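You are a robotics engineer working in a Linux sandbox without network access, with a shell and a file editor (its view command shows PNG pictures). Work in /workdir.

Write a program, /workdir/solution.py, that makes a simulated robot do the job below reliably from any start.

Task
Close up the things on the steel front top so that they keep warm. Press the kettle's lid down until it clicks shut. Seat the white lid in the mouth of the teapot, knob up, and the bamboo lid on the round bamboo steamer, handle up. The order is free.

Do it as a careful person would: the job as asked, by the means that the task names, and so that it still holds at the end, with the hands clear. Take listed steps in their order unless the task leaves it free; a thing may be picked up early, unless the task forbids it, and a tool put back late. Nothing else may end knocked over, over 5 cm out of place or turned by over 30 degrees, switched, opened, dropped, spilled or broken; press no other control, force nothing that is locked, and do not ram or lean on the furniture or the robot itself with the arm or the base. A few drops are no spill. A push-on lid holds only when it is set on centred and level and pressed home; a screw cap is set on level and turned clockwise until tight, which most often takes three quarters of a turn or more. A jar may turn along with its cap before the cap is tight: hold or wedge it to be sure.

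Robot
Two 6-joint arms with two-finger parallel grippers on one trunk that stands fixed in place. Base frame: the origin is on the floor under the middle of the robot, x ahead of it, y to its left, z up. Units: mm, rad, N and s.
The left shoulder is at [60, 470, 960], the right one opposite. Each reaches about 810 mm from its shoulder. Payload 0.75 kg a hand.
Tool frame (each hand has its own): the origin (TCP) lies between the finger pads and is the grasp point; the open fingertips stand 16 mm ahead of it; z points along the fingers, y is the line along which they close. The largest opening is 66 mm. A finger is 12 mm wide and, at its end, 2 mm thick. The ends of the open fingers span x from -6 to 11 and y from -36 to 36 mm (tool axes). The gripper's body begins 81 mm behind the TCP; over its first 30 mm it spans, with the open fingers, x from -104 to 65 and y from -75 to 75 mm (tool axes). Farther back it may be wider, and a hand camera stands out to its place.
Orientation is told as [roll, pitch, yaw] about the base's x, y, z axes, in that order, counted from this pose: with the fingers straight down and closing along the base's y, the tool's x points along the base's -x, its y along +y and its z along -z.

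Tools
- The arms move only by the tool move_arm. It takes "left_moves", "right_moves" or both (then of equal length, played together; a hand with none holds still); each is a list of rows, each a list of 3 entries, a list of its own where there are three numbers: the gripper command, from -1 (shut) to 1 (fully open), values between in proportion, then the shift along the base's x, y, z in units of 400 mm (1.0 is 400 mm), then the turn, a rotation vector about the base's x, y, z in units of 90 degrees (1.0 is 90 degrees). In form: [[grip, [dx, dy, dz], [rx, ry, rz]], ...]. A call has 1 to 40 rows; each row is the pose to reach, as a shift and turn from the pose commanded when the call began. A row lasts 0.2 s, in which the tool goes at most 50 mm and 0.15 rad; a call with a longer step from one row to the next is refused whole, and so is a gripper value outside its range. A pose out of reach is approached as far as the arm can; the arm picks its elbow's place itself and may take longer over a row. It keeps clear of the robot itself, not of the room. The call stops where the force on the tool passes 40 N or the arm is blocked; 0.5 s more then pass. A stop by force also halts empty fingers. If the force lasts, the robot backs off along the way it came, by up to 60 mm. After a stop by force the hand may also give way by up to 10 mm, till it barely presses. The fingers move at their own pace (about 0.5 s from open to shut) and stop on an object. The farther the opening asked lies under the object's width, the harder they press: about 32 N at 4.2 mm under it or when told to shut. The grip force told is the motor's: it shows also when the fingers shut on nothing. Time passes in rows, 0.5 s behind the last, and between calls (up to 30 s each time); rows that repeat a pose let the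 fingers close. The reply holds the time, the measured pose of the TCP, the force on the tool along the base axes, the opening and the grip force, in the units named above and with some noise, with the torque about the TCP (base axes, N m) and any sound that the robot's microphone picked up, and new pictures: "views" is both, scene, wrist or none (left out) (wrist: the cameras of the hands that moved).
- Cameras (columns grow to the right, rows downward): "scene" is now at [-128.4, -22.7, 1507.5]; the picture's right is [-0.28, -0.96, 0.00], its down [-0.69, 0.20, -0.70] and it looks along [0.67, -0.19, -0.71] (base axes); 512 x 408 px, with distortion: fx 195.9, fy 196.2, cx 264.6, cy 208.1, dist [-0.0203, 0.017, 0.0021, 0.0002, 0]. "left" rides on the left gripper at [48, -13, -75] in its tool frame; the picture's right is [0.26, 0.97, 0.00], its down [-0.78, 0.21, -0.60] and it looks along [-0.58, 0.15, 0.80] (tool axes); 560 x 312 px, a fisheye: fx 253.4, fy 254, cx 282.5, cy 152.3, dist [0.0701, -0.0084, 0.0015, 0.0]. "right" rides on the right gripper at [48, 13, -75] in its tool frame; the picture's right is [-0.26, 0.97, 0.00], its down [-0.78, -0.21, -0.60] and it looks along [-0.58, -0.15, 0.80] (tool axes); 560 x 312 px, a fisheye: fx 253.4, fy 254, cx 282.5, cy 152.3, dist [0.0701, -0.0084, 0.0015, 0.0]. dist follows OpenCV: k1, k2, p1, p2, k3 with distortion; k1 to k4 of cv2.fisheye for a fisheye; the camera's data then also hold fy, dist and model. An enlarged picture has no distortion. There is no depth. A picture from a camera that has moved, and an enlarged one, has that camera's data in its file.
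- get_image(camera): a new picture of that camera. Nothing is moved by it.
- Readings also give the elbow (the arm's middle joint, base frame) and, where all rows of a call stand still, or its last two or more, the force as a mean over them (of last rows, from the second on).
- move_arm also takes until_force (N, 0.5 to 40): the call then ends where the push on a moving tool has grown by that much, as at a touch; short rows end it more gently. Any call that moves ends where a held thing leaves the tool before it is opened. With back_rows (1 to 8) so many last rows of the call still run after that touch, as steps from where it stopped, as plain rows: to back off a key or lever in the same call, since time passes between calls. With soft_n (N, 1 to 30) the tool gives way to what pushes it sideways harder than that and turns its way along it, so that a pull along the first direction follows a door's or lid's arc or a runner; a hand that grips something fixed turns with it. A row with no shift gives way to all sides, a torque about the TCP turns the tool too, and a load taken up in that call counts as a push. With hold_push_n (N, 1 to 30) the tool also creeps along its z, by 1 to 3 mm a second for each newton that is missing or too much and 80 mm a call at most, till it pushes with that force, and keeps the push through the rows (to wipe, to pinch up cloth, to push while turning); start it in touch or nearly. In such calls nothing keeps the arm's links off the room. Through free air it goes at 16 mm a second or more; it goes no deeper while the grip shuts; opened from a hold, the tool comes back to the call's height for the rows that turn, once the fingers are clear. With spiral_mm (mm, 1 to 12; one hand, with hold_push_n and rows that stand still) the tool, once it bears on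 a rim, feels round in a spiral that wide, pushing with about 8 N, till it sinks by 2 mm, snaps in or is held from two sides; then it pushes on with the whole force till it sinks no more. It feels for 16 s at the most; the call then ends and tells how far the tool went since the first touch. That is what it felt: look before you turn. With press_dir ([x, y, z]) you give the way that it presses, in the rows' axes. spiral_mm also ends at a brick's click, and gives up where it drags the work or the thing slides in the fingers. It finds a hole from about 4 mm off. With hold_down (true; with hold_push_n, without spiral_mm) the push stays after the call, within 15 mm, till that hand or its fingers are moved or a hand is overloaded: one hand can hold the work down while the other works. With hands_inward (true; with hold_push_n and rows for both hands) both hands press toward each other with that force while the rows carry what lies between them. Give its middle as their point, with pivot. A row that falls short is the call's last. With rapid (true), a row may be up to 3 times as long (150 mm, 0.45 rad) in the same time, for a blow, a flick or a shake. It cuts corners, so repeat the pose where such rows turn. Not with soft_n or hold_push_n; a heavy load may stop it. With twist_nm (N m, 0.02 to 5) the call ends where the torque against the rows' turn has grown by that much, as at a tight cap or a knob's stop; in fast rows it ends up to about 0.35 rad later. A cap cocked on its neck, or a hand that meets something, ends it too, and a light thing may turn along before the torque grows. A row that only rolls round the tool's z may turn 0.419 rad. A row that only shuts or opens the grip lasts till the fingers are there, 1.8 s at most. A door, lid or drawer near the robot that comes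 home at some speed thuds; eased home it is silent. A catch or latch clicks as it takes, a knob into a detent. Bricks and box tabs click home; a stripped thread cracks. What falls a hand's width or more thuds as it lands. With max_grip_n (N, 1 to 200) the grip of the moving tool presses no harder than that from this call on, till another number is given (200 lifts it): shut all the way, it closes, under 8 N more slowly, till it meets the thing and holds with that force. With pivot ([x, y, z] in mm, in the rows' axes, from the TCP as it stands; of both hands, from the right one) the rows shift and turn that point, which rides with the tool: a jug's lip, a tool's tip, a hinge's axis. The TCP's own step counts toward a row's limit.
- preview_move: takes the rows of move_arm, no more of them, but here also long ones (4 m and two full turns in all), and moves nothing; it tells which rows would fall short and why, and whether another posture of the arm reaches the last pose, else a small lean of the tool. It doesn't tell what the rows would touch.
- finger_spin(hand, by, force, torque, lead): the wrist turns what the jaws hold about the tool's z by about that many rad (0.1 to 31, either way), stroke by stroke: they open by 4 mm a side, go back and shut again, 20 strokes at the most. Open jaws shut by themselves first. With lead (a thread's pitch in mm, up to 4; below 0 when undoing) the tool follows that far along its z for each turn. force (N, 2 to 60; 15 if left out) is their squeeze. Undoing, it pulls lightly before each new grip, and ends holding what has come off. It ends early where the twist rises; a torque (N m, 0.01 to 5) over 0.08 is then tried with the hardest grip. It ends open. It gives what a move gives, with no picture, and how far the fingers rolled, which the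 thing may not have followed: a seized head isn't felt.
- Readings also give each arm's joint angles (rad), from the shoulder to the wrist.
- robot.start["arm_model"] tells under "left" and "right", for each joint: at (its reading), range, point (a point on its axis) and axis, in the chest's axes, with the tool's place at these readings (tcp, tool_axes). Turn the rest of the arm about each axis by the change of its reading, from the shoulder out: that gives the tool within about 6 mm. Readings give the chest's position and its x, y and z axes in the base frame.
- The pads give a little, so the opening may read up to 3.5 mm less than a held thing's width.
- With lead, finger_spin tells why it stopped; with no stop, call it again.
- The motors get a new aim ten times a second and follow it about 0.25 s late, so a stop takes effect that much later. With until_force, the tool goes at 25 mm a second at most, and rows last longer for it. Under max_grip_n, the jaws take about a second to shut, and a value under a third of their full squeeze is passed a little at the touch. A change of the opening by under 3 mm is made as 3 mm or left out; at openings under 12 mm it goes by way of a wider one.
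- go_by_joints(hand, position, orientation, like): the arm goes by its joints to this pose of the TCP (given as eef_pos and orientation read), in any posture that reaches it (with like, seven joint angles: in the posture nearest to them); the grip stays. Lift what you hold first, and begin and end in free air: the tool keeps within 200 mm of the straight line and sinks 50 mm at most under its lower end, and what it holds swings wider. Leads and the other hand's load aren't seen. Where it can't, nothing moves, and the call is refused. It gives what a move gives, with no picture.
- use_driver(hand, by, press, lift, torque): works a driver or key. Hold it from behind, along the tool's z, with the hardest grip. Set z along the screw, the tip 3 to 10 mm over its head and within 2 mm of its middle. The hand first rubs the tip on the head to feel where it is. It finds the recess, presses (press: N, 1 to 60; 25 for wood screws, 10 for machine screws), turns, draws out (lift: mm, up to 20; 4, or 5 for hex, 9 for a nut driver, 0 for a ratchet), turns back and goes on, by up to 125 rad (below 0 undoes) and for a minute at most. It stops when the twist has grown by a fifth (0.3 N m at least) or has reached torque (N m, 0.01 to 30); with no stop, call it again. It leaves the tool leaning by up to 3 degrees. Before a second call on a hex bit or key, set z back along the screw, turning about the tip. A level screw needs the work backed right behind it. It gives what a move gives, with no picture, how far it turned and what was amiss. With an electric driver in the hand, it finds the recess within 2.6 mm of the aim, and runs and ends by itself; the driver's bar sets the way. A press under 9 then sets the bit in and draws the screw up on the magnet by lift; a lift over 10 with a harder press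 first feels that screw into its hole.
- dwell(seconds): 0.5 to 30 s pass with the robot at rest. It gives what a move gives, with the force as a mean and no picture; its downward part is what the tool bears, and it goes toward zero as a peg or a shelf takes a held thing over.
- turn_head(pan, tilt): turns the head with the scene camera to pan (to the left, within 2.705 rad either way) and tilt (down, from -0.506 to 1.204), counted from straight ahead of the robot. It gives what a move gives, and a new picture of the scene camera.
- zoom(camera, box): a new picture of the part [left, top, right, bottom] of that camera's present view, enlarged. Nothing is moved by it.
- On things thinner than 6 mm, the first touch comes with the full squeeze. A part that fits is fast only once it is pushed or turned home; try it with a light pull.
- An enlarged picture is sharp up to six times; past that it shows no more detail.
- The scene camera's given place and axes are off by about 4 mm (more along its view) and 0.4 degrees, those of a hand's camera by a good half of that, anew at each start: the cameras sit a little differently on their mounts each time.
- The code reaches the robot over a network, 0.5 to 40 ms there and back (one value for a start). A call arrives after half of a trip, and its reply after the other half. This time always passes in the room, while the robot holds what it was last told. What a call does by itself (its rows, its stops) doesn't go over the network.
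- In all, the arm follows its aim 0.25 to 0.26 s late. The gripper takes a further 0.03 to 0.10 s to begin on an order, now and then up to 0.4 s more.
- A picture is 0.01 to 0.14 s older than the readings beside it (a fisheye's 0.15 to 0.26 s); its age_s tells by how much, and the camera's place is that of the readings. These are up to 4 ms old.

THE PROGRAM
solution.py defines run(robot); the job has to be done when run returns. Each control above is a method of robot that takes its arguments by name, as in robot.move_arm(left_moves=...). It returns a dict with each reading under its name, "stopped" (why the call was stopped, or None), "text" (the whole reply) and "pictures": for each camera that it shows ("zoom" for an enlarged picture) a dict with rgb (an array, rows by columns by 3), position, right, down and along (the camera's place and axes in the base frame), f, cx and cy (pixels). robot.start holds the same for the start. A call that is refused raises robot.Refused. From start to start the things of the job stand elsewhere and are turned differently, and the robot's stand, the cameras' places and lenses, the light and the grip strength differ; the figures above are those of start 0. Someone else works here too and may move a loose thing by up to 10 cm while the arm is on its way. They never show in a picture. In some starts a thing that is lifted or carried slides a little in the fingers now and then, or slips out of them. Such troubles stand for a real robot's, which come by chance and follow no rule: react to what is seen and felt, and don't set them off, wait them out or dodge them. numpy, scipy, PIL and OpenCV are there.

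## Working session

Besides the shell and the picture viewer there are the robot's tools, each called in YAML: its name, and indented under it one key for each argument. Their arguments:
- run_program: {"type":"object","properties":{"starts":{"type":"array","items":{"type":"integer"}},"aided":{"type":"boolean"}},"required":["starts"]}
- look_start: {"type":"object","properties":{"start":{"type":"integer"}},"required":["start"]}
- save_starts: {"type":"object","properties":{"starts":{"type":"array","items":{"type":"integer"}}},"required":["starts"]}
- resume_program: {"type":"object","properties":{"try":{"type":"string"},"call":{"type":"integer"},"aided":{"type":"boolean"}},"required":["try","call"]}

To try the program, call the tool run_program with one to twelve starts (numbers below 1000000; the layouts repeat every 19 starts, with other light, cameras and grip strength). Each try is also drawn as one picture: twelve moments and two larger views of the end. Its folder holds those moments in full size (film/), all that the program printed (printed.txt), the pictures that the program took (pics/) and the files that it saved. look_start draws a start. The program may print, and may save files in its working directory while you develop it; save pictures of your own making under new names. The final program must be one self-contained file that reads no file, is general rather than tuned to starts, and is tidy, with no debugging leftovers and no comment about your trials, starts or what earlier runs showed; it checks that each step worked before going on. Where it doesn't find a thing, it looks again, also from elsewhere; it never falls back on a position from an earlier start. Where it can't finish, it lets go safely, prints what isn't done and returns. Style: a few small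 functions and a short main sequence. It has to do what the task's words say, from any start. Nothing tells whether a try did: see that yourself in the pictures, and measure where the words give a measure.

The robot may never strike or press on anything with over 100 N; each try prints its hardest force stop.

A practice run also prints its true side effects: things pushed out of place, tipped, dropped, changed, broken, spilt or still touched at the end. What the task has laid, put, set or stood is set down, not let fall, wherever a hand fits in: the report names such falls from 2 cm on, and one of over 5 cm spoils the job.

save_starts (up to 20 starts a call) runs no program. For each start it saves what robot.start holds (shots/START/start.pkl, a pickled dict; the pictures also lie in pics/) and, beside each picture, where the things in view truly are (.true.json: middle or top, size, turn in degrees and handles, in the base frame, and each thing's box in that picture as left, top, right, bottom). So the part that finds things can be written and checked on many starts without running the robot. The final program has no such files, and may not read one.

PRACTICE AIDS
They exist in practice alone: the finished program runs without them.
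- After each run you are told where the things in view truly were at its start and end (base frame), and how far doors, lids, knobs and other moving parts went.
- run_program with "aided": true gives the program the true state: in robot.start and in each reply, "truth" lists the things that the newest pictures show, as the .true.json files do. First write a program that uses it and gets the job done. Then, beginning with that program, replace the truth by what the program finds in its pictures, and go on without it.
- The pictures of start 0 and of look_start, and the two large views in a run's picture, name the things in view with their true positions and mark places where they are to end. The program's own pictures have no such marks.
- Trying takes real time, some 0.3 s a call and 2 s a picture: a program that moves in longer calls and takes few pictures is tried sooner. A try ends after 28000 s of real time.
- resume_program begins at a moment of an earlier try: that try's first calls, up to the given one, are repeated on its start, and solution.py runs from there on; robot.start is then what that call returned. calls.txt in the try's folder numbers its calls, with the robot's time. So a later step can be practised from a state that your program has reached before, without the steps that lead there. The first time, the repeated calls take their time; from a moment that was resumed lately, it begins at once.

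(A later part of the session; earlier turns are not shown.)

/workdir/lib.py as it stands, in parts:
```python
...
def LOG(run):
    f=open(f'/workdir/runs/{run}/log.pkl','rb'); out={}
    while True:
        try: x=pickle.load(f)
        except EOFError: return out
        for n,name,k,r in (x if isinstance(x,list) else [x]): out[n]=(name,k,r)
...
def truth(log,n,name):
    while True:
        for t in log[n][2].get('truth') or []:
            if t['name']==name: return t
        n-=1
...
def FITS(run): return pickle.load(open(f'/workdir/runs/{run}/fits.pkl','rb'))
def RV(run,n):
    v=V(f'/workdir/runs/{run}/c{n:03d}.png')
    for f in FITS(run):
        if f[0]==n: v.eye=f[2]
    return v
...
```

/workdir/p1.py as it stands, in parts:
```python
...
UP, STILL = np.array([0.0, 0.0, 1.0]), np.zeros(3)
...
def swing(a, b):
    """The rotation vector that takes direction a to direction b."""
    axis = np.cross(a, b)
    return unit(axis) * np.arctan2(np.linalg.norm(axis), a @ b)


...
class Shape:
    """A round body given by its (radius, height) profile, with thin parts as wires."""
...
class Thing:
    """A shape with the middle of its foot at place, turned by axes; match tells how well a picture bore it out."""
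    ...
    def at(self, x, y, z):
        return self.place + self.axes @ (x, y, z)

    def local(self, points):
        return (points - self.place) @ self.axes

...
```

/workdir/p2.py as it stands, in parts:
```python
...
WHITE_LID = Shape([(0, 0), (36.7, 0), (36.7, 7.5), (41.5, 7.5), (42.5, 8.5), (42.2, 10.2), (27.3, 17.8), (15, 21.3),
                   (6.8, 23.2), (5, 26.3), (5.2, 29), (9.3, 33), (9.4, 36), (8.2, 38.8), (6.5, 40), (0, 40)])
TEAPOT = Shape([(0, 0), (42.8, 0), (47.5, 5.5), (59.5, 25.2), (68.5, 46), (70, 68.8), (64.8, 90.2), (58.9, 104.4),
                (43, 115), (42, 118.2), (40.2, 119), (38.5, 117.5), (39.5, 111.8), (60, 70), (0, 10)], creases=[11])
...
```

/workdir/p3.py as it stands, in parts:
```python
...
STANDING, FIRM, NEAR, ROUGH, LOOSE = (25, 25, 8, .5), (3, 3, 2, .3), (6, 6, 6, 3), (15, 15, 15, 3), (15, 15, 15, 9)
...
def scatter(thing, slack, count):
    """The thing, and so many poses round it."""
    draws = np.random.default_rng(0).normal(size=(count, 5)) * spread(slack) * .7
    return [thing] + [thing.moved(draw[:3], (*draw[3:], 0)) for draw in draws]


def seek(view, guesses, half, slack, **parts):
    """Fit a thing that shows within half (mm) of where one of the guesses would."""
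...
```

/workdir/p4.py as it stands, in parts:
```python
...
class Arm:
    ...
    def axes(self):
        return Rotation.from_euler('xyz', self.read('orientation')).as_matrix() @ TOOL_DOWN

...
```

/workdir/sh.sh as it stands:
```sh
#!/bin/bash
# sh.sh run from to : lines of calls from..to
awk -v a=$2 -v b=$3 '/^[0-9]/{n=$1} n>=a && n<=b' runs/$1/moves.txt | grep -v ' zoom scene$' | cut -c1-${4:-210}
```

```bash
cd /workdir && export OMP_NUM_THREADS=1 && cat > h1.py <<'E'
from lib import *
import os,glob,time
from multiprocessing import Pool
P=WHITE_LID.profile
VAR={'full':WHITE_LID,'bare':Shape([*P[:9],(0,24)])}
def cases(run):
    L=LOG(run); F=FITS(run); out=[]; done=set()
    for f in F:
        n=f[0]
        if f[1]=='teapot lid' and L[n][0]=='zoom' and L[n][1]['camera']!='scene' and n not in done and 'behind' in f[8]:
            done.add(n); b=f[8]['behind'][0]; ves=Thing(TEAPOT,b[1],b[2])
            a,b=truth(L,n,'teapot lid'),truth(L,n,'teapot')
            T=np.array(a['centre'])-b['centre']-[0,-4,-59.5]
            m=n
            while 'left_grip_width' not in L[m][2]: m-=1
            if abs(T[2]-130)>60: continue
            out.append(dict(run=run,n=n,guess=(f[3],f[4]),ves=(ves.place,ves.axes),T=T,tilt=a['tilt'],held=L[m][2]['left_grip_width']<25))
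    return out
def ev(c):
    v=RV(c['run'],c['n']); ves=Thing(TEAPOT,*c['ves']); r={}
    for name,sh in VAR.items():
        g=Thing(sh,*c['guess'])
        for tag,slack,count in (('near',NEAR,12),('loose',LOOSE,60)):
            t=seek(v,scatter(g,slack,count),slack[0]*1.3,slack,behind=[ves])
            e=ves.local(t.at(0,0,20))-c['T']
            r[name,tag]=(t.match,e,ves.local(t.place)-110.5*UP,np.degrees(np.linalg.norm(swing(t.axes[:,2],ves.axes[:,2]))))
    c['r']=r; return c
if __name__=='__main__':
    runs=[r[5:] for r in sorted(glob.glob('runs/01[2-68]*')) if os.path.exists(r+'/fits.pkl')]
    C=sum([cases(r) for r in runs],[]); print(len(C)); t=time.time()
    with Pool(2) as p: C=p.map(ev,C,4)
    pickle.dump(C,open('h1.pkl','wb')); print(time.time()-t)
    for c in C:
        print(c['run'][2:],c['n'],'H' if c['held'] else '-',f"z{c['T'][2]-130:3.0f}",' | '.join(f"{m:.2f} e{np.linalg.norm(e):4.1f}" for (m,e,o,l) in c['r'].values()))
E
python3 h1.py
```

```text
147
282.8709862232208
2_start0 36 H z 40 0.72 e 1.8 | 0.72 e 1.9 | 0.77 e 2.5 | 0.77 e 2.5
2_start0 38 H z 22 0.66 e 1.4 | 0.69 e 1.5 | 0.79 e 1.4 | 0.79 e 1.5
2_start0 40 H z -0 0.58 e 0.9 | 0.59 e 0.9 | 0.70 e 0.9 | 0.71 e 1.0
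2_start0 44 - z -0 0.75 e 1.9 | 0.75 e 1.9 | 0.79 e 1.9 | 0.80 e 1.9
2_start10 50 H z 38 0.59 e13.1 | 0.60 e13.0 | 0.66 e13.4 | 0.66 e13.5
2_start10 52 H z 12 0.62 e14.0 | 0.63 e14.8 | 0.68 e14.0 | 0.71 e14.5
2_start10 86 H z 36 0.59 e13.8 | 0.59 e14.0 | 0.67 e13.6 | 0.68 e13.7
2_start10 88 H z 12 0.61 e13.7 | 0.62 e13.5 | 0.74 e13.6 | 0.74 e13.5
2_start3 51 H z 42 0.67 e 2.0 | 0.67 e 2.2 | 0.78 e 1.9 | 0.78 e 1.8
2_start3 53 H z 22 0.74 e 1.8 | 0.74 e 1.9 | 0.83 e 1.7 | 0.83 e 1.9
2_start3 55 H z -0 0.62 e 2.7 | 0.62 e 2.5 | 0.72 e 1.9 | 0.72 e 2.3
2_start3 59 - z -0 0.81 e 2.1 | 0.81 e 2.2 | 0.80 e 1.9 | 0.80 e 1.9
2_start6 35 H z 52 0.66 e 1.7 | 0.65 e 1.7 | 0.71 e 1.7 | 0.71 e 1.7
2_start6 37 H z 18 0.64 e 1.9 | 0.64 e 2.0 | 0.72 e 1.7 | 0.73 e 2.0
2_start6 39 H z 18 0.63 e 2.4 | 0.63 e 2.5 | 0.73 e 2.1 | 0.73 e 2.3
2_start6 41 H z -0 0.46 e 2.5 | 0.46 e 3.1 | 0.57 e 3.0 | 0.55 e 2.7
2_start6 43 H z 14 0.65 e 2.4 | 0.66 e 2.4 | 0.76 e 2.3 | 0.76 e 2.3
2_start6 45 H z 14 0.64 e 1.5 | 0.65 e 1.5 | 0.75 e 1.5 | 0.75 e 1.5
2_start6 47 H z -0 0.46 e 1.9 | 0.45 e 1.9 | 0.55 e 1.8 | 0.55 e 2.3
2_start6 51 - z -0 0.63 e 1.4 | 0.63 e 1.4 | 0.67 e 1.3 | 0.66 e 1.5
2_start8 35 H z 46 0.30 e19.8 | 0.78 e 1.2 | 0.39 e 4.6 | 0.81 e 1.3
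2_start8 37 H z 18 0.69 e 1.9 | 0.70 e 2.0 | 0.78 e 1.9 | 0.79 e 2.0
2_start8 39 H z 22 0.69 e 1.8 | 0.67 e 2.1 | 0.75 e 1.5 | 0.76 e 1.5
2_start8 41 H z 16 0.71 e 1.4 | 0.71 e 1.4 | 0.81 e 1.3 | 0.82 e 1.4
2_start8 43 H z 20 0.68 e 1.2 | 0.68 e 1.1 | 0.81 e 1.3 | 0.81 e 1.4
2_start8 45 H z 16 0.70 e 1.4 | 0.70 e 1.4 | 0.80 e 1.4 | 0.79 e 1.4
2_start8 47 H z 20 0.65 e 2.1 | 0.63 e 2.5 | 0.74 e 2.3 | 0.73 e 2.1
2_start8 49 H z -0 0.59 e 2.5 | 0.60 e 2.2 | 0.69 e 1.6 | 0.69 e 1.9
2_start8 53 - z -0 0.78 e 1.8 | 0.78 e 1.8 | 0.76 e 2.0 | 0.76 e 2.2
3_start2 85 H z 28 0.72 e 1.7 | 0.73 e 2.1 | 0.73 e 1.7 | 0.80 e 2.0
3_start2 87 H z 20 0.74 e 1.7 | 0.74 e 1.7 | 0.80 e 1.6 | 0.80 e 1.6
3_start2 89 H z 20 0.69 e 1.9 | 0.70 e 2.0 | 0.76 e 1.9 | 0.76 e 2.0
3_start2 91 H z 16 0.71 e 1.4 | 0.71 e 1.4 | 0.78 e 1.4 | 0.78 e 1.4
3_start2 93 H z 16 0.71 e 1.2 | 0.71 e 1.3 | 0.79 e 1.2 | 0.78 e 1.2
3_start2 95 H z -0 0.58 e 1.8 | 0.58 e 1.8 | 0.66 e 1.8 | 0.66 e 1.8
3_start2 99 - z -0 0.76 e 2.5 | 0.75 e 2.4 | 0.77 e 3.2 | 0.78 e 3.3
4_start1 116 H z 46 0.50 e 2.4 | 0.69 e 2.2 | 0.57 e 5.8 | 0.75 e 2.4
4_start1 118 H z 20 0.63 e 2.0 | 0.62 e 2.0 | 0.74 e 2.0 | 0.74 e 2.0
4_start1 120 H z 16 0.63 e 2.5 | 0.63 e 2.5 | 0.74 e 2.5 | 0.74 e 2.5
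4_start1 122 H z -0 0.48 e 2.7 | 0.48 e 2.5 | 0.58 e 2.5 | 0.58 e 2.3
4_start1 126 - z -0 0.66 e 2.3 | 0.66 e 2.2 | 0.69 e 2.6 | 0.70 e 2.6
5_start0 28 H z 18 0.70 e 2.1 | 0.70 e 2.1 | 0.80 e 2.0 | 0.79 e 1.9
5_start0 30 H z 30 0.65 e 1.7 | 0.65 e 1.7 | 0.73 e 2.0 | 0.77 e 2.2
5_start0 32 H z 14 0.69 e 1.9 | 0.68 e 1.9 | 0.79 e 1.9 | 0.78 e 1.9
5_start0 34 H z -0 0.58 e 1.2 | 0.58 e 1.2 | 0.66 e 1.2 | 0.66 e 1.2
5_start0 38 - z -0 0.71 e 2.3 | 0.71 e 2.3 | 0.75 e 2.6 | 0.76 e 2.7
5_start10 38 H z 46 0.69 e 1.6 | 0.70 e 1.6 | 0.73 e 1.4 | 0.73 e 1.3
5_start10 40 H z 20 0.63 e 2.4 | 0.63 e 2.3 | 0.74 e 2.4 | 0.74 e 2.4
5_start10 42 H z -0 0.40 e 3.8 | 0.41 e 4.1 | 0.50 e 3.9 | 0.51 e 4.2
5_start10 46 - z -0 0.63 e 2.0 | 0.64 e 3.5 | 0.72 e 3.6 | 0.72 e 2.0
5_start11 44 H z 36 0.65 e 1.5 | 0.65 e 1.5 | 0.77 e 1.5 | 0.76 e 1.5
5_start11 46 H z 22 0.70 e 2.1 | 0.70 e 2.1 | 0.80 e 2.2 | 0.80 e 2.2
5_start11 48 H z -0 0.54 e 4.2 | 0.53 e 2.0 | 0.66 e 4.4 | 0.64 e 2.0
5_start11 52 - z -0 0.72 e 1.8 | 0.72 e 1.7 | 0.71 e 1.7 | 0.70 e 1.6
5_start12 29 H z 46 0.58 e 1.8 | 0.60 e 1.8 | 0.67 e 1.7 | 0.68 e 1.7
5_start12 31 H z 16 0.61 e 1.8 | 0.60 e 1.7 | 0.68 e 1.7 | 0.68 e 1.7
5_start12 33 H z 18 0.60 e 1.9 | 0.60 e 1.8 | 0.69 e 1.7 | 0.68 e 1.8
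5_start12 35 H z -0 0.39 e 1.9 | 0.40 e 2.0 | 0.47 e 2.0 | 0.47 e 2.2
5_start12 43 H z 30 0.59 e 2.3 | 0.59 e 2.7 | 0.71 e 1.6 | 0.68 e 2.1
5_start12 45 H z 16 0.60 e 2.4 | 0.59 e 2.4 | 0.68 e 2.4 | 0.69 e 2.4
5_start12 47 H z 18 0.61 e 1.7 | 0.61 e 1.8 | 0.70 e 1.7 | 0.70 e 1.6
5_start12 49 H z -0 0.44 e 1.4 | 0.43 e 1.4 | 0.53 e 1.4 | 0.53 e 1.5
5_start12 53 - z -0 0.60 e 2.2 | 0.60 e 1.8 | 0.64 e 5.2 | 0.63 e 1.7
5_start13 28 H z 24 0.72 e 2.1 | 0.72 e 1.8 | 0.80 e 2.2 | 0.79 e 1.7
5_start13 30 H z 26 0.67 e 1.6 | 0.67 e 1.7 | 0.76 e 1.5 | 0.74 e 1.5
5_start13 32 H z 14 0.68 e 1.3 | 0.68 e 1.3 | 0.77 e 1.3 | 0.76 e 1.3
5_start13 34 H z -0 0.55 e 1.6 | 0.55 e 1.6 | 0.64 e 1.6 | 0.64 e 1.6
5_start13 38 - z -0 0.69 e 3.1 | 0.69 e 3.0 | 0.71 e 4.0 | 0.71 e 3.8
5_start14 39 H z 28 0.72 e 1.5 | 0.72 e 1.8 | 0.80 e 1.3 | 0.79 e 1.3
5_start14 41 H z 22 0.68 e 1.1 | 0.68 e 1.2 | 0.76 e 1.1 | 0.76 e 1.1
5_start14 43 H z -2 0.57 e 2.8 | 0.58 e 2.8 | 0.64 e 3.2 | 0.64 e 2.9
5_start14 47 - z -0 0.72 e 2.9 | 0.72 e 3.2 | 0.74 e 3.3 | 0.74 e 3.2
5_start15 37 H z 30 0.65 e 3.5 | 0.68 e 2.4 | 0.70 e 3.7 | 0.73 e 2.7
5_start15 39 H z 22 0.71 e 1.6 | 0.71 e 1.7 | 0.81 e 1.6 | 0.81 e 1.7
5_start15 41 H z 16 0.71 e 1.6 | 0.71 e 1.5 | 0.79 e 1.6 | 0.79 e 1.7
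5_start15 43 H z 16 0.72 e 2.0 | 0.72 e 2.1 | 0.80 e 2.2 | 0.80 e 2.0
5_start15 45 H z 16 0.71 e 1.2 | 0.70 e 1.5 | 0.80 e 1.2 | 0.78 e 1.4
5_start15 47 H z 16 0.72 e 1.7 | 0.72 e 1.7 | 0.80 e 1.8 | 0.79 e 1.6
5_start15 49 H z -0 0.60 e 1.7 | 0.60 e 1.8 | 0.69 e 1.7 | 0.69 e 1.8
5_start15 53 - z -0 0.72 e 2.1 | 0.72 e 2.2 | 0.71 e 2.8 | 0.72 e 2.6
5_start16 30 H z 32 0.68 e 2.1 | 0.68 e 2.0 | 0.72 e 2.1 | 0.72 e 2.5
5_start16 32 H z 22 0.70 e 1.1 | 0.70 e 1.1 | 0.78 e 1.1 | 0.78 e 1.1
5_start16 34 H z 16 0.69 e 1.4 | 0.68 e 1.3 | 0.77 e 1.3 | 0.77 e 1.6
5_start16 36 H z -0 0.56 e 2.4 | 0.55 e 2.4 | 0.64 e 2.5 | 0.64 e 2.5
5_start16 40 - z -0 0.71 e 1.8 | 0.72 e 1.9 | 0.69 e 1.9 | 0.71 e 1.8
5_start17 29 H z 52 0.68 e 2.5 | 0.64 e 1.9 | 0.75 e 3.6 | 0.74 e 2.3
5_start17 31 H z 10 0.77 e 1.5 | 0.77 e 1.5 | 0.80 e 1.6 | 0.79 e 1.5
5_start17 33 H z -0 0.66 e 2.0 | 0.65 e 2.0 | 0.76 e 2.1 | 0.76 e 2.2
5_start17 37 - z -0 0.77 e 2.3 | 0.77 e 2.4 | 0.77 e 2.3 | 0.77 e 2.3
5_start18 37 H z 26 0.67 e 2.2 | 0.67 e 2.1 | 0.74 e 2.2 | 0.76 e 2.0
5_start18 39 H z 26 0.66 e 1.6 | 0.66 e 1.6 | 0.75 e 1.6 | 0.75 e 1.6
5_start18 41 H z 16 0.64 e 1.9 | 0.63 e 1.8 | 0.72 e 1.8 | 0.71 e 1.8
5_start18 43 H z 16 0.71 e 1.6 | 0.69 e 1.9 | 0.78 e 1.8 | 0.74 e 1.5
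5_start18 45 H z -0 0.50 e 1.5 | 0.49 e 1.5 | 0.59 e 1.5 | 0.59 e 1.5
5_start18 49 - z -0 0.65 e 2.0 | 0.65 e 2.0 | 0.65 e 3.8 | 0.64 e 3.8
5_start6 39 H z 32 0.67 e 1.9 | 0.68 e 2.0 | 0.70 e 1.9 | 0.69 e 1.9
5_start6 41 H z 18 0.67 e 1.8 | 0.67 e 1.8 | 0.76 e 1.8 | 0.76 e 1.8
5_start6 43 H z -0 0.47 e 2.2 | 0.45 e 1.9 | 0.55 e 2.1 | 0.55 e 2.0
5_start6 47 - z -0 0.65 e 3.7 | 0.65 e 3.7 | 0.64 e 2.6 | 0.63 e 3.0
5_start7 29 H z 56 0.66 e 3.4 | 0.69 e 1.6 | 0.75 e 2.8 | 0.75 e 2.1
5_start7 31 H z 18 0.69 e 1.6 | 0.68 e 1.6 | 0.81 e 1.6 | 0.82 e 1.7
5_start7 33 H z 16 0.69 e 1.9 | 0.69 e 1.9 | 0.79 e 1.9 | 0.78 e 1.9
5_start7 35 H z -0 0.53 e 1.6 | 0.53 e 1.6 | 0.62 e 1.7 | 0.62 e 1.6
5_start7 39 - z -0 0.70 e 1.2 | 0.70 e 1.4 | 0.71 e 2.0 | 0.71 e 1.6
6_start2 35 H z 38 0.71 e 1.9 | 0.71 e 1.8 | 0.80 e 1.8 | 0.80 e 1.9
6_start2 37 H z 20 0.68 e 2.1 | 0.68 e 2.1 | 0.80 e 2.1 | 0.81 e 2.2
6_start2 39 H z 16 0.66 e 2.3 | 0.65 e 2.3 | 0.77 e 2.3 | 0.76 e 2.3
6_start2 41 H z -0 0.52 e 2.1 | 0.50 e 2.0 | 0.62 e 2.1 | 0.62 e 2.5
6_start2 45 - z -0 0.74 e 3.1 | 0.75 e 3.2 | 0.77 e 3.8 | 0.77 e 3.8
6_start4 35 H z 44 0.64 e 2.3 | 0.62 e 2.4 | 0.75 e 2.3 | 0.69 e 2.6
6_start4 37 H z 18 0.67 e 2.0 | 0.67 e 1.7 | 0.77 e 1.9 | 0.77 e 1.8
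6_start4 39 H z 18 0.66 e 1.9 | 0.66 e 2.0 | 0.77 e 2.1 | 0.77 e 2.0
6_start4 41 H z -0 0.47 e 1.8 | 0.47 e 1.8 | 0.56 e 1.8 | 0.56 e 1.8
6_start4 45 - z -0 0.66 e 1.8 | 0.66 e 1.8 | 0.68 e 2.1 | 0.68 e 2.1
6_start8 37 H z 32 0.36 e23.2 | 0.68 e 2.4 | 0.42 e14.1 | 0.79 e 2.2
6_start8 39 H z 18 0.67 e 2.3 | 0.67 e 2.4 | 0.78 e 2.3 | 0.77 e 2.2
6_start8 41 H z 18 0.68 e 1.2 | 0.69 e 1.3 | 0.80 e 1.3 | 0.81 e 1.4
6_start8 43 H z -0 0.50 e 2.3 | 0.50 e 2.4 | 0.62 e 2.3 | 0.62 e 2.3
6_start8 47 - z -0 0.76 e 1.9 | 0.77 e 1.8 | 0.77 e 2.0 | 0.78 e 1.9
6_start9 37 H z 38 0.16 e39.9 | 0.60 e 2.0 | 0.33 e16.8 | 0.64 e 2.0
6_start9 39 H z 20 0.64 e 1.9 | 0.63 e 1.8 | 0.75 e 1.9 | 0.75 e 2.0
6_start9 41 H z -0 0.51 e 2.0 | 0.51 e 2.0 | 0.61 e 1.9 | 0.61 e 2.0
6_start9 45 - z -0 0.70 e 1.7 | 0.70 e 1.9 | 0.68 e 1.5 | 0.68 e 1.7
8_start108 28 H z 30 0.53 e 1.0 | 0.49 e40.7 | 0.60 e 1.0 | 0.69 e40.8
8_start108 50 H z 34 0.56 e 5.4 | 0.57 e 5.3 | 0.59 e 4.0 | 0.61 e 4.1
8_start108 52 H z 22 0.55 e 5.0 | 0.55 e 5.0 | 0.59 e 5.4 | 0.59 e 5.6
8_start108 54 H z 12 0.51 e 2.3 | 0.50 e 2.6 | 0.52 e 1.6 | 0.53 e 4.1
8_start108 56 H z 16 0.54 e 2.9 | 0.54 e 2.6 | 0.54 e 3.4 | 0.55 e 2.9
8_start108 58 H z -0 0.58 e 1.5 | 0.56 e 1.6 | 0.62 e 1.7 | 0.63 e 1.9
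8_start108 62 - z -0 0.60 e 2.0 | 0.60 e 2.0 | 0.67 e 3.0 | 0.67 e 2.9
8_start108 90 H z 34 0.47 e 1.6 | 0.49 e 1.9 | 0.51 e 1.7 | 0.56 e38.2
8_start108 92 H z 22 0.54 e 3.3 | 0.54 e 3.4 | 0.65 e 2.0 | 0.61 e 3.7
8_start108 94 H z 18 0.55 e 3.3 | 0.54 e 2.9 | 0.62 e 3.3 | 0.62 e 3.7
8_start108 96 H z  0 0.47 e 1.7 | 0.47 e 1.6 | 0.55 e 1.7 | 0.55 e 1.9
8_start108 100 - z -0 0.64 e 1.7 | 0.65 e 1.6 | 0.68 e 2.1 | 0.68 e 2.5
8_start111 38 H z 26 0.54 e 2.2 | 0.55 e 2.3 | 0.60 e 2.2 | 0.61 e 2.3
8_start111 40 H z 18 0.57 e 1.9 | 0.57 e 1.8 | 0.64 e 1.9 | 0.64 e 1.9
8_start111 42 H z -0 0.34 e 5.0 | 0.34 e 5.0 | 0.31 e 8.6 | 0.28 e 8.0
8_start111 50 H z 28 0.55 e 2.2 | 0.57 e 2.0 | 0.64 e 2.3 | 0.64 e 1.9
8_start111 52 H z 18 0.59 e 2.3 | 0.58 e 2.2 | 0.64 e 2.2 | 0.63 e 2.2
8_start111 54 H z 14 0.55 e 1.6 | 0.55 e 1.6 | 0.60 e 1.6 | 0.50 e 8.6
8_start111 56 H z -0 0.38 e 2.2 | 0.38 e 2.5 | 0.43 e 2.3 | 0.38 e 6.6
8_start111 64 H z 14 0.56 e 3.1 | 0.55 e 2.1 | 0.58 e 2.9 | 0.57 e 2.7
8_start111 66 H z 18 0.60 e 1.5 | 0.60 e 1.5 | 0.63 e 1.5 | 0.57 e 6.4
8_start111 68 H z 18 0.61 e 2.1 | 0.61 e 2.1 | 0.65 e 2.2 | 0.64 e 2.2
8_start111 70 H z 16 0.57 e 2.0 | 0.57 e 2.0 | 0.61 e 2.1 | 0.47 e 7.2
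8_start111 72 H z -0 0.42 e 1.8 | 0.40 e 2.3 | 0.48 e 2.8 | 0.38 e 2.0
```

```bash
cd /workdir && export OMP_NUM_THREADS=1 && ./sh.sh 018_start111 83 135 150 | grep -v turned | head -70; ./sh.sh 018_start108 62 100 150 | grep -v turned | head -60
```

```text
83 move L n20 d[ 0. 0. 254.7] -> [ 378.1 -3.4 1070.3] [ 3 -44 -17] F[ 10 -22 5] w45.2
84 move L n29 d[-88.1 523.4 79.7] -> [ 291.9 525. 1170.5] [ -2 -11 1] F[8 4 9] w45.2
85 turn pan=-0.1 tilt=0.8
   # c086 teapot [528.9  93.5 797.9] lean [ 0.1 -0.2] m0.70 off guess [ 3.9 -1.5 -2.1]
   # c087 teapot lid [372.6 -11.8 826.3] lean [ 0.  -0.2] m0.81 off guess [-22.4  -1.8  26.3]
88 move L n27 d[ 21.3 -516. -130.5] -> [ 307.4 7.6 1045.1] [ 1 -46 -15] F[ 0 -3 6] w66.1
89 move L n19 d[ 5.8 1.4 -160.2] -> [316. 14.5 877.8] [ 1 -44 -16] F[-3 14 3] w66.1
90 get_ left
   # c090 teapot lid [376.  -18.8 814.5] lean [ 4.7 -1.3] m0.44 off guess [-16.4  -6.9  14.5]
   # miss [ 61.5 -33.8  -8.1]
91 move L n14 d[ 49.2 -30.5 4.8] -> [365.3 -18.9 887.3] [ -1 -45 -15] F[ 2 -3 5] w44.8
92 get_ left
   # c092 teapot lid [388.8 -20.6 817.8] lean [ 0.4 -0.5] m0.60 off guess [12.9 -1.8  3.3]
   # miss [ 21.4  -1.5 -14.1]
93 move L n13 d[ 21.4 -1.5 -14.1] -> [389. -19.4 869.6] [ 1 -45 -15] F[ 2 -3 5] w44.8
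94 move L n12 d[-2.3 -1. 3.6] -> [386.7 -19.8 877.2] [ 0 -45 -15] F[ 1 -2 5] w44.8
95 move L n12 d[ 0. -0.6 -4. ] -> [386.8 -23.9 871.5] [ 0 -45 -15] F[0 1 5] w44.8
96 get_ left
   # c096 teapot lid [386.8 -19.8 819.9] lean [-0.4 -0.9] m0.61 off guess [-2.1  0.8  2.2]
   # miss [-2.7  4.   3.9]
97 move L n12 d[-2.7 4. 3.9] -> [383.2 -18.1 873.5] [ 0 -45 -15] F[ 2 -4 6] w44.8
98 get_ left
   # c098 teapot lid [389.7 -19.8 819.1] lean [1.  0.7] m0.62 off guess [ 2.9  0.1 -0.8]
   # miss [ 4.9 -0.5  1.1]
99 move L n12 d[ 4.9 -0.5 1.1] -> [385.8 -19.5 875.6] [ 1 -45 -15] F[ 1 -3 6] w44.8
100 get_ left
   # c100 teapot lid [390.1 -19.5 819. ] lean [1.4 0.4] m0.64 off guess [ 0.4  0.2 -0.1]
   # miss [ 3.1  0.9 -1.2]
101 move L n7 d[ -0.3 -0.1 -12.1] -> [386. -20.3 864.2] [ 0 -45 -15] F[ 1 -2 5] w44.8
   # miss [ 2.6  1.6 -1.8]
102 move L n4 d[0. 0. 0.] -> [385.7 -20.6 863. ] [ 0 -45 -16] F[ 2 -3 4] w0.0
103 move L n4 d[0. 0. 0.] -> [386. -20.2 863.3] [ 0 -45 -15] F[ 3 -7 1] w45.2
   # RESULT False
104 move L n20 d[ 0. 0. 246.7] -> [ 389.1 -27.2 1086.1] [ 3 -43 -17] F[ 12 -26 8] w45.2
105 move L n30 d[-99.1 547.2 63.9] -> [ 290.9 527.4 1173.9] [ -2 -11 1] F[ 8 5 10] w45.2
106 turn pan=-0.1 tilt=0.8
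   # c107 teapot [529.   93.6 797.7] lean [ 0.1 -0.2] m0.70 off guess [ 4.  -1.4 -2.3]
   # c108 teapot lid [372.5 -11.7 826.3] lean [ 0.  -0.2] m0.80 off guess [-22.5  -1.7  26.3]
109 move L n27 d[ 22.3 -518.4 -133.9] -> [ 309.6 7.3 1040.1] [ 1 -46 -15] F[ 0 -5 5] w66.1
110 move L n18 d[ 3.6 1.7 -155.2] -> [313.5 15.7 883.5] [ 1 -45 -16] F[-3 12 4] w66.1
111 get_ left
   # c111 teapot lid [406.2 -26.6 811.8] lean [ 4.8 -1.4] m0.54 off guess [ 13.8 -14.7  11.8]
   # miss [ 94.3 -42.9 -16.4]
112 move L n16 d[ 82. -39.6 -3.5] -> [395.5 -27.2 882. ] [ -1 -45 -15] F[ 1 -4 6] w44.8
113 get_ left
   # c113 teapot lid [397.6 -20.  815.9] lean [ 5.5 -1.4] m0.53 off guess [-8.6  6.6  4. ]
   # miss [  4.3   6.7 -10.9]
114 move L n12 d[ 4.3 6.7 -10.9] -> [399. -21. 870.5] [ 0 -45 -15] F[ 2 -4 4] w44.8
115 get_ left
   # c115 teapot lid [395.4 -20.3 819.3] lean [ 8.5 -0.9] m0.53 off guess [-2.2 -0.3  3.5]
   # miss [1.1 0.5 3.7]
116 move L n5 d[-1.1 0.1 -7.1] -> [398.4 -20.7 864. ] [ 0 -45 -15] F[ 2 -3 5] w44.8
   # miss [-0.1  0.4 -1.6]
117 move L n4 d[0. 0. 0.] -> [398.2 -20.7 862.1] [ 0 -45 -15] F[0 1 4] w0.0
118 move L n4 d[0. 0. 0.] -> [398.4 -20.3 862.3] [ 0 -45 -15] F[ 0 -1 1] w45.2
   # RESULT False
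119 move L n20 d[ 0. 0. 247.7] -> [ 401. -29.4 1084.9] [ 3 -43 -17] F[ 13 -27 9] w45.2
120 move L n30 d[-111. 549.4 65.1] -> [ 291. 527.1 1177.8] [ -2 -11 2] F[ 9 5 10] w45.2
121 turn pan=-0.1 tilt=0.8
   # c122 teapot [528.9  93.6 797.9] lean [ 0.1 -0.2] m0.71 off guess [ 3.9 -1.4 -2.1]
   # c123 teapot lid [642.2 110.7 801.5] lean [ 0.2 -0. ] m0.35 off guess [-7.8 -4.3  1.5]
   # c124 teapot lid [372.6 -11.8 826.3] lean [ 0.  -0.2] m0.80 off guess [-22.4  -1.8  26.3]
125 move L n27 d[ 22.2 -518.1 -137.8] -> [ 307.1 7.1 1039.2] [ 1 -45 -16] F[-2 2 4] w66.1
126 move L n18 d[ 6.1 1.9 -154.3] -> [316.6 15.9 882. ] [ 1 -45 -15] F[-4 14 4] w66.1
127 get_ left
   # c127 teapot lid [405.9 -26.8 812.2] lean [ 4.7 -1.4] m0.50 off guess [ 13.5 -14.9  12.2]
   # miss [ 90.9 -43.3 -14.5]
128 move L n16 d[ 78.6 -40.1 -1.6] -> [394.9 -26.8 884.1] [ -1 -45 -15] F[ 1 -3 5] w44.8
129 get_ left
   # c129 teapot lid [398.4 -21.2 814.6] lean [ 4.8 -2.4] m0.53 off guess [-7.5  5.7  2.3]
62 zoom right
   # c062 teapot lid [543.6 130.5 900.8] lean [1.5 2.8] m0.60 off guess [ 0.3 -1.3 -0.2]
   # c062 teapot [540.  130.3 790. ] lean [0.3 0.5] m0.66 off guess [0.2 0.2 0.3]
   # off [ 3.  -0.8  0.3] lean [-2.3  1.1  0. ] TRUE [3. 1. 0.] tilt 0
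63 move R n14 d[ 0. 0. 73.9] -> [ 418.2 14.4 1109.9] [ 0 -45 51] F[2 1 6] w65.9
64 move R n30 d[-128.2 -534.4 40.1] -> [ 290.7 -520.7 1150.3] [ 1 -9 0] F[ 9 -4 10] w65.9
   # RESULT False
65 move L n17 d[-94.8 0. 120.6] -> [ 420.6 151.6 1109.4] [ 1 -49 -16] F[ 2 -1 5] w39.8
66 move L n24 d[-130.6 368.4 40.6] -> [ 292.4 518.9 1148.9] [-1 -9 0] F[8 3 9] w39.8
67 turn pan=-0.1 tilt=0.8
   # c068 teapot [537.2 148.4 804.9] lean [ 0.3 -0.1] m0.54 off guess [-12.8  -1.6   4.9]
   # c069 teapot lid [604.4  71.6 801.4] lean [-0.1  0. ] m0.26 off guess [-5.6  6.6  1.4]
   # c070 teapot lid [ 654.3 -349.5  805.9] lean [-0.4  0.1] m0.20 off guess [-0.7  0.5  5.9]
   # c071 teapot lid [540.3 142.3 798.1] lean [-0. -0.] m0.21 off guess [-19.7  -7.7  -1.9]
   # c072 teapot lid [ 668.2 -439.3  797.1] lean [-0.1 -0.1] m0.24 off guess [-1.8  0.7 -2.9]
   # c073 teapot lid [540.4 147.  915.8] lean [ 0.4 -0.7] m0.84 off guess [-4.8 -2.5  2.8]
   # c074 teapot lid [542.5 147.6 914. ] lean [ 0.1 -0.6] m0.82 off guess [-1.2 -0.2  1. ]
75 move L n22 d[ 172.1 -350.8 -108.9] -> [ 458.7 167.6 1036.8] [ 2 -45 -16] F[-10 9 -2] w65.5
76 move L n13 d[ 5.8 0.5 -38.7] -> [ 467.8 169.7 1003.2] [ 0 -45 -15] F[1 0 7] w65.5
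77 get_ left
   # c077 teapot lid [539.7 141.  905.8] lean [1.1 0.2] m0.66 off guess [-4.  -6.8 -7.2]
   # miss [ 70.4 -27.9 -42. ]
78 move L n15 d[ 57.7 -24.6 -29.1] -> [524.9 144.6 974.1] [ 1 -45 -16] F[0 2 4] w44.5
79 get_ left
   # c079 teapot lid [540.2 142.5 907.2] lean [0.8 0.2] m0.54 off guess [0.5 1.4 1.4]
   # miss [ 13.6  -1.4 -11.5]
80 move L n12 d[ 13.6 -1.4 -11.5] -> [539. 142.7 961.3] [ 1 -45 -16] F[-1 3 3] w44.5
81 get_ left
   # c081 teapot lid [541.  143.6 907.9] lean [2.4 0.8] m0.56 off guess [0.8 1.1 0.7]
   # miss [1.6 2.1 2. ]
82 move L n12 d[1.6 2.1 2. ] -> [539.1 145.8 964.1] [ 1 -45 -16] F[ 1 -1 5] w44.5
83 get_ left
   # c083 teapot lid [540.6 143.1 907.6] lean [0.3 0.5] m0.60 off guess [-0.4 -0.5 -0.3]
   # miss [-0.6 -1.8 -1.1]
84 move L n7 d[ -0.1 -0.1 -12.1] -> [539.2 145.9 951.3] [ 1 -45 -16] F[ 2 -2 6] w44.5
   # miss [-0.8 -2.  -0.3]
85 move [teapot lid [543, 141, 929]/0] L n4 d[0. 0. 0.] -> [538.8 145.4 951.1] [ 1 -45 -16] F[-4 6 4] w18.7
86 move [teapot lid [546, 145, 967]/1] L n14 d[ 1.1 4.8 39.3] -> [541.2 148.8 989.2] [ 0 -45 -15] F[0 0 5] w18.7
87 move [teapot lid [545, 145, 965]/1] R n28 d[ 128.2 551.1 -123.2] -> [ 413.8 29.6 1021.2] [ -1 -43 52] F[-12 -16 -4] w65.9
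88 get_ right
   # c088 teapot [539.1 129.1 788.6] lean [1.3 1.3] m0.59 off guess [ -3.1 -20.5 -11.4]
89 zoom right
   # c089 teapot [540.3 129.8 790.4] lean [0.3 0.8] m0.64 off guess [1.2 0.7 1.8]
90 zoom [teapot lid [545, 145, 964]/1] right
   # c090 teapot lid [547.2 136.5 935.7] lean [0.7 2.3] m0.47 off guess [6.8 8.9 1.4]
   # c090 teapot lid [547.8 137.  935.5] lean [0.6 2.3] m0.49 off guess [7.4 9.4 1.1]
   # c090 teapot [540.4 129.8 790.4] lean [0.3 0.8] m0.62 off guess [0.  0.1 0. ]
   # off [ 6.7  5.3 34.7] lean [-1.5  0.3  0. ] TRUE [ 5.  6. 35.] tilt 1
91 move [teapot lid [539, 140, 951]/1] L n14 d[ -6.9 -6.5 -17. ] -> [533.9 143. 972.3] [ 2 -45 -17] F[-1 2 4] w18.7
92 zoom right
   # c092 teapot lid [543.2 133.9 921.2] lean [-0.4  0.9] m0.54 off guess [2.5 1.7 2.7]
   # c092 teapot lid [543.3 134.  921.2] lean [-0.4  0.9] m0.54 off guess [2.6 1.8 2.6]
   # c092 teapot [540.2 130.1 790.4] lean [0.4 0.8] m0.65 off guess [-0.1  0.2 -0. ]
   # off [ 2.3  2.2 20.3] lean [-0.1 -0.8  0. ] TRUE [-1.  1. 22.] tilt 1
93 move [teapot lid [537, 138, 947]/1] L n12 d[-2.3 -2.3 -2.8] -> [532.2 141.6 969. ] [ 2 -45 -16] F[ 0 -1 6] w18.7
94 zoom right
   # c094 teapot lid [541.4 131.7 917.8] lean [-0.5  1. ] m0.55 off guess [-0.2 -0.9 -0. ]
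   # c094 teapot lid [541.1 131.4 918.1] lean [-0.4  1.2] m0.54 off guess [-0.6 -1.3  0.2]
   # c094 teapot [540.2 130.1 790.3] lean [0.4 0.8] m0.68 off guess [-0.   0.  -0.1]
   # off [-0.  -0.5 17.3] lean [-0.4 -0.8  0. ] TRUE [-3. -1. 18.] tilt 1
```

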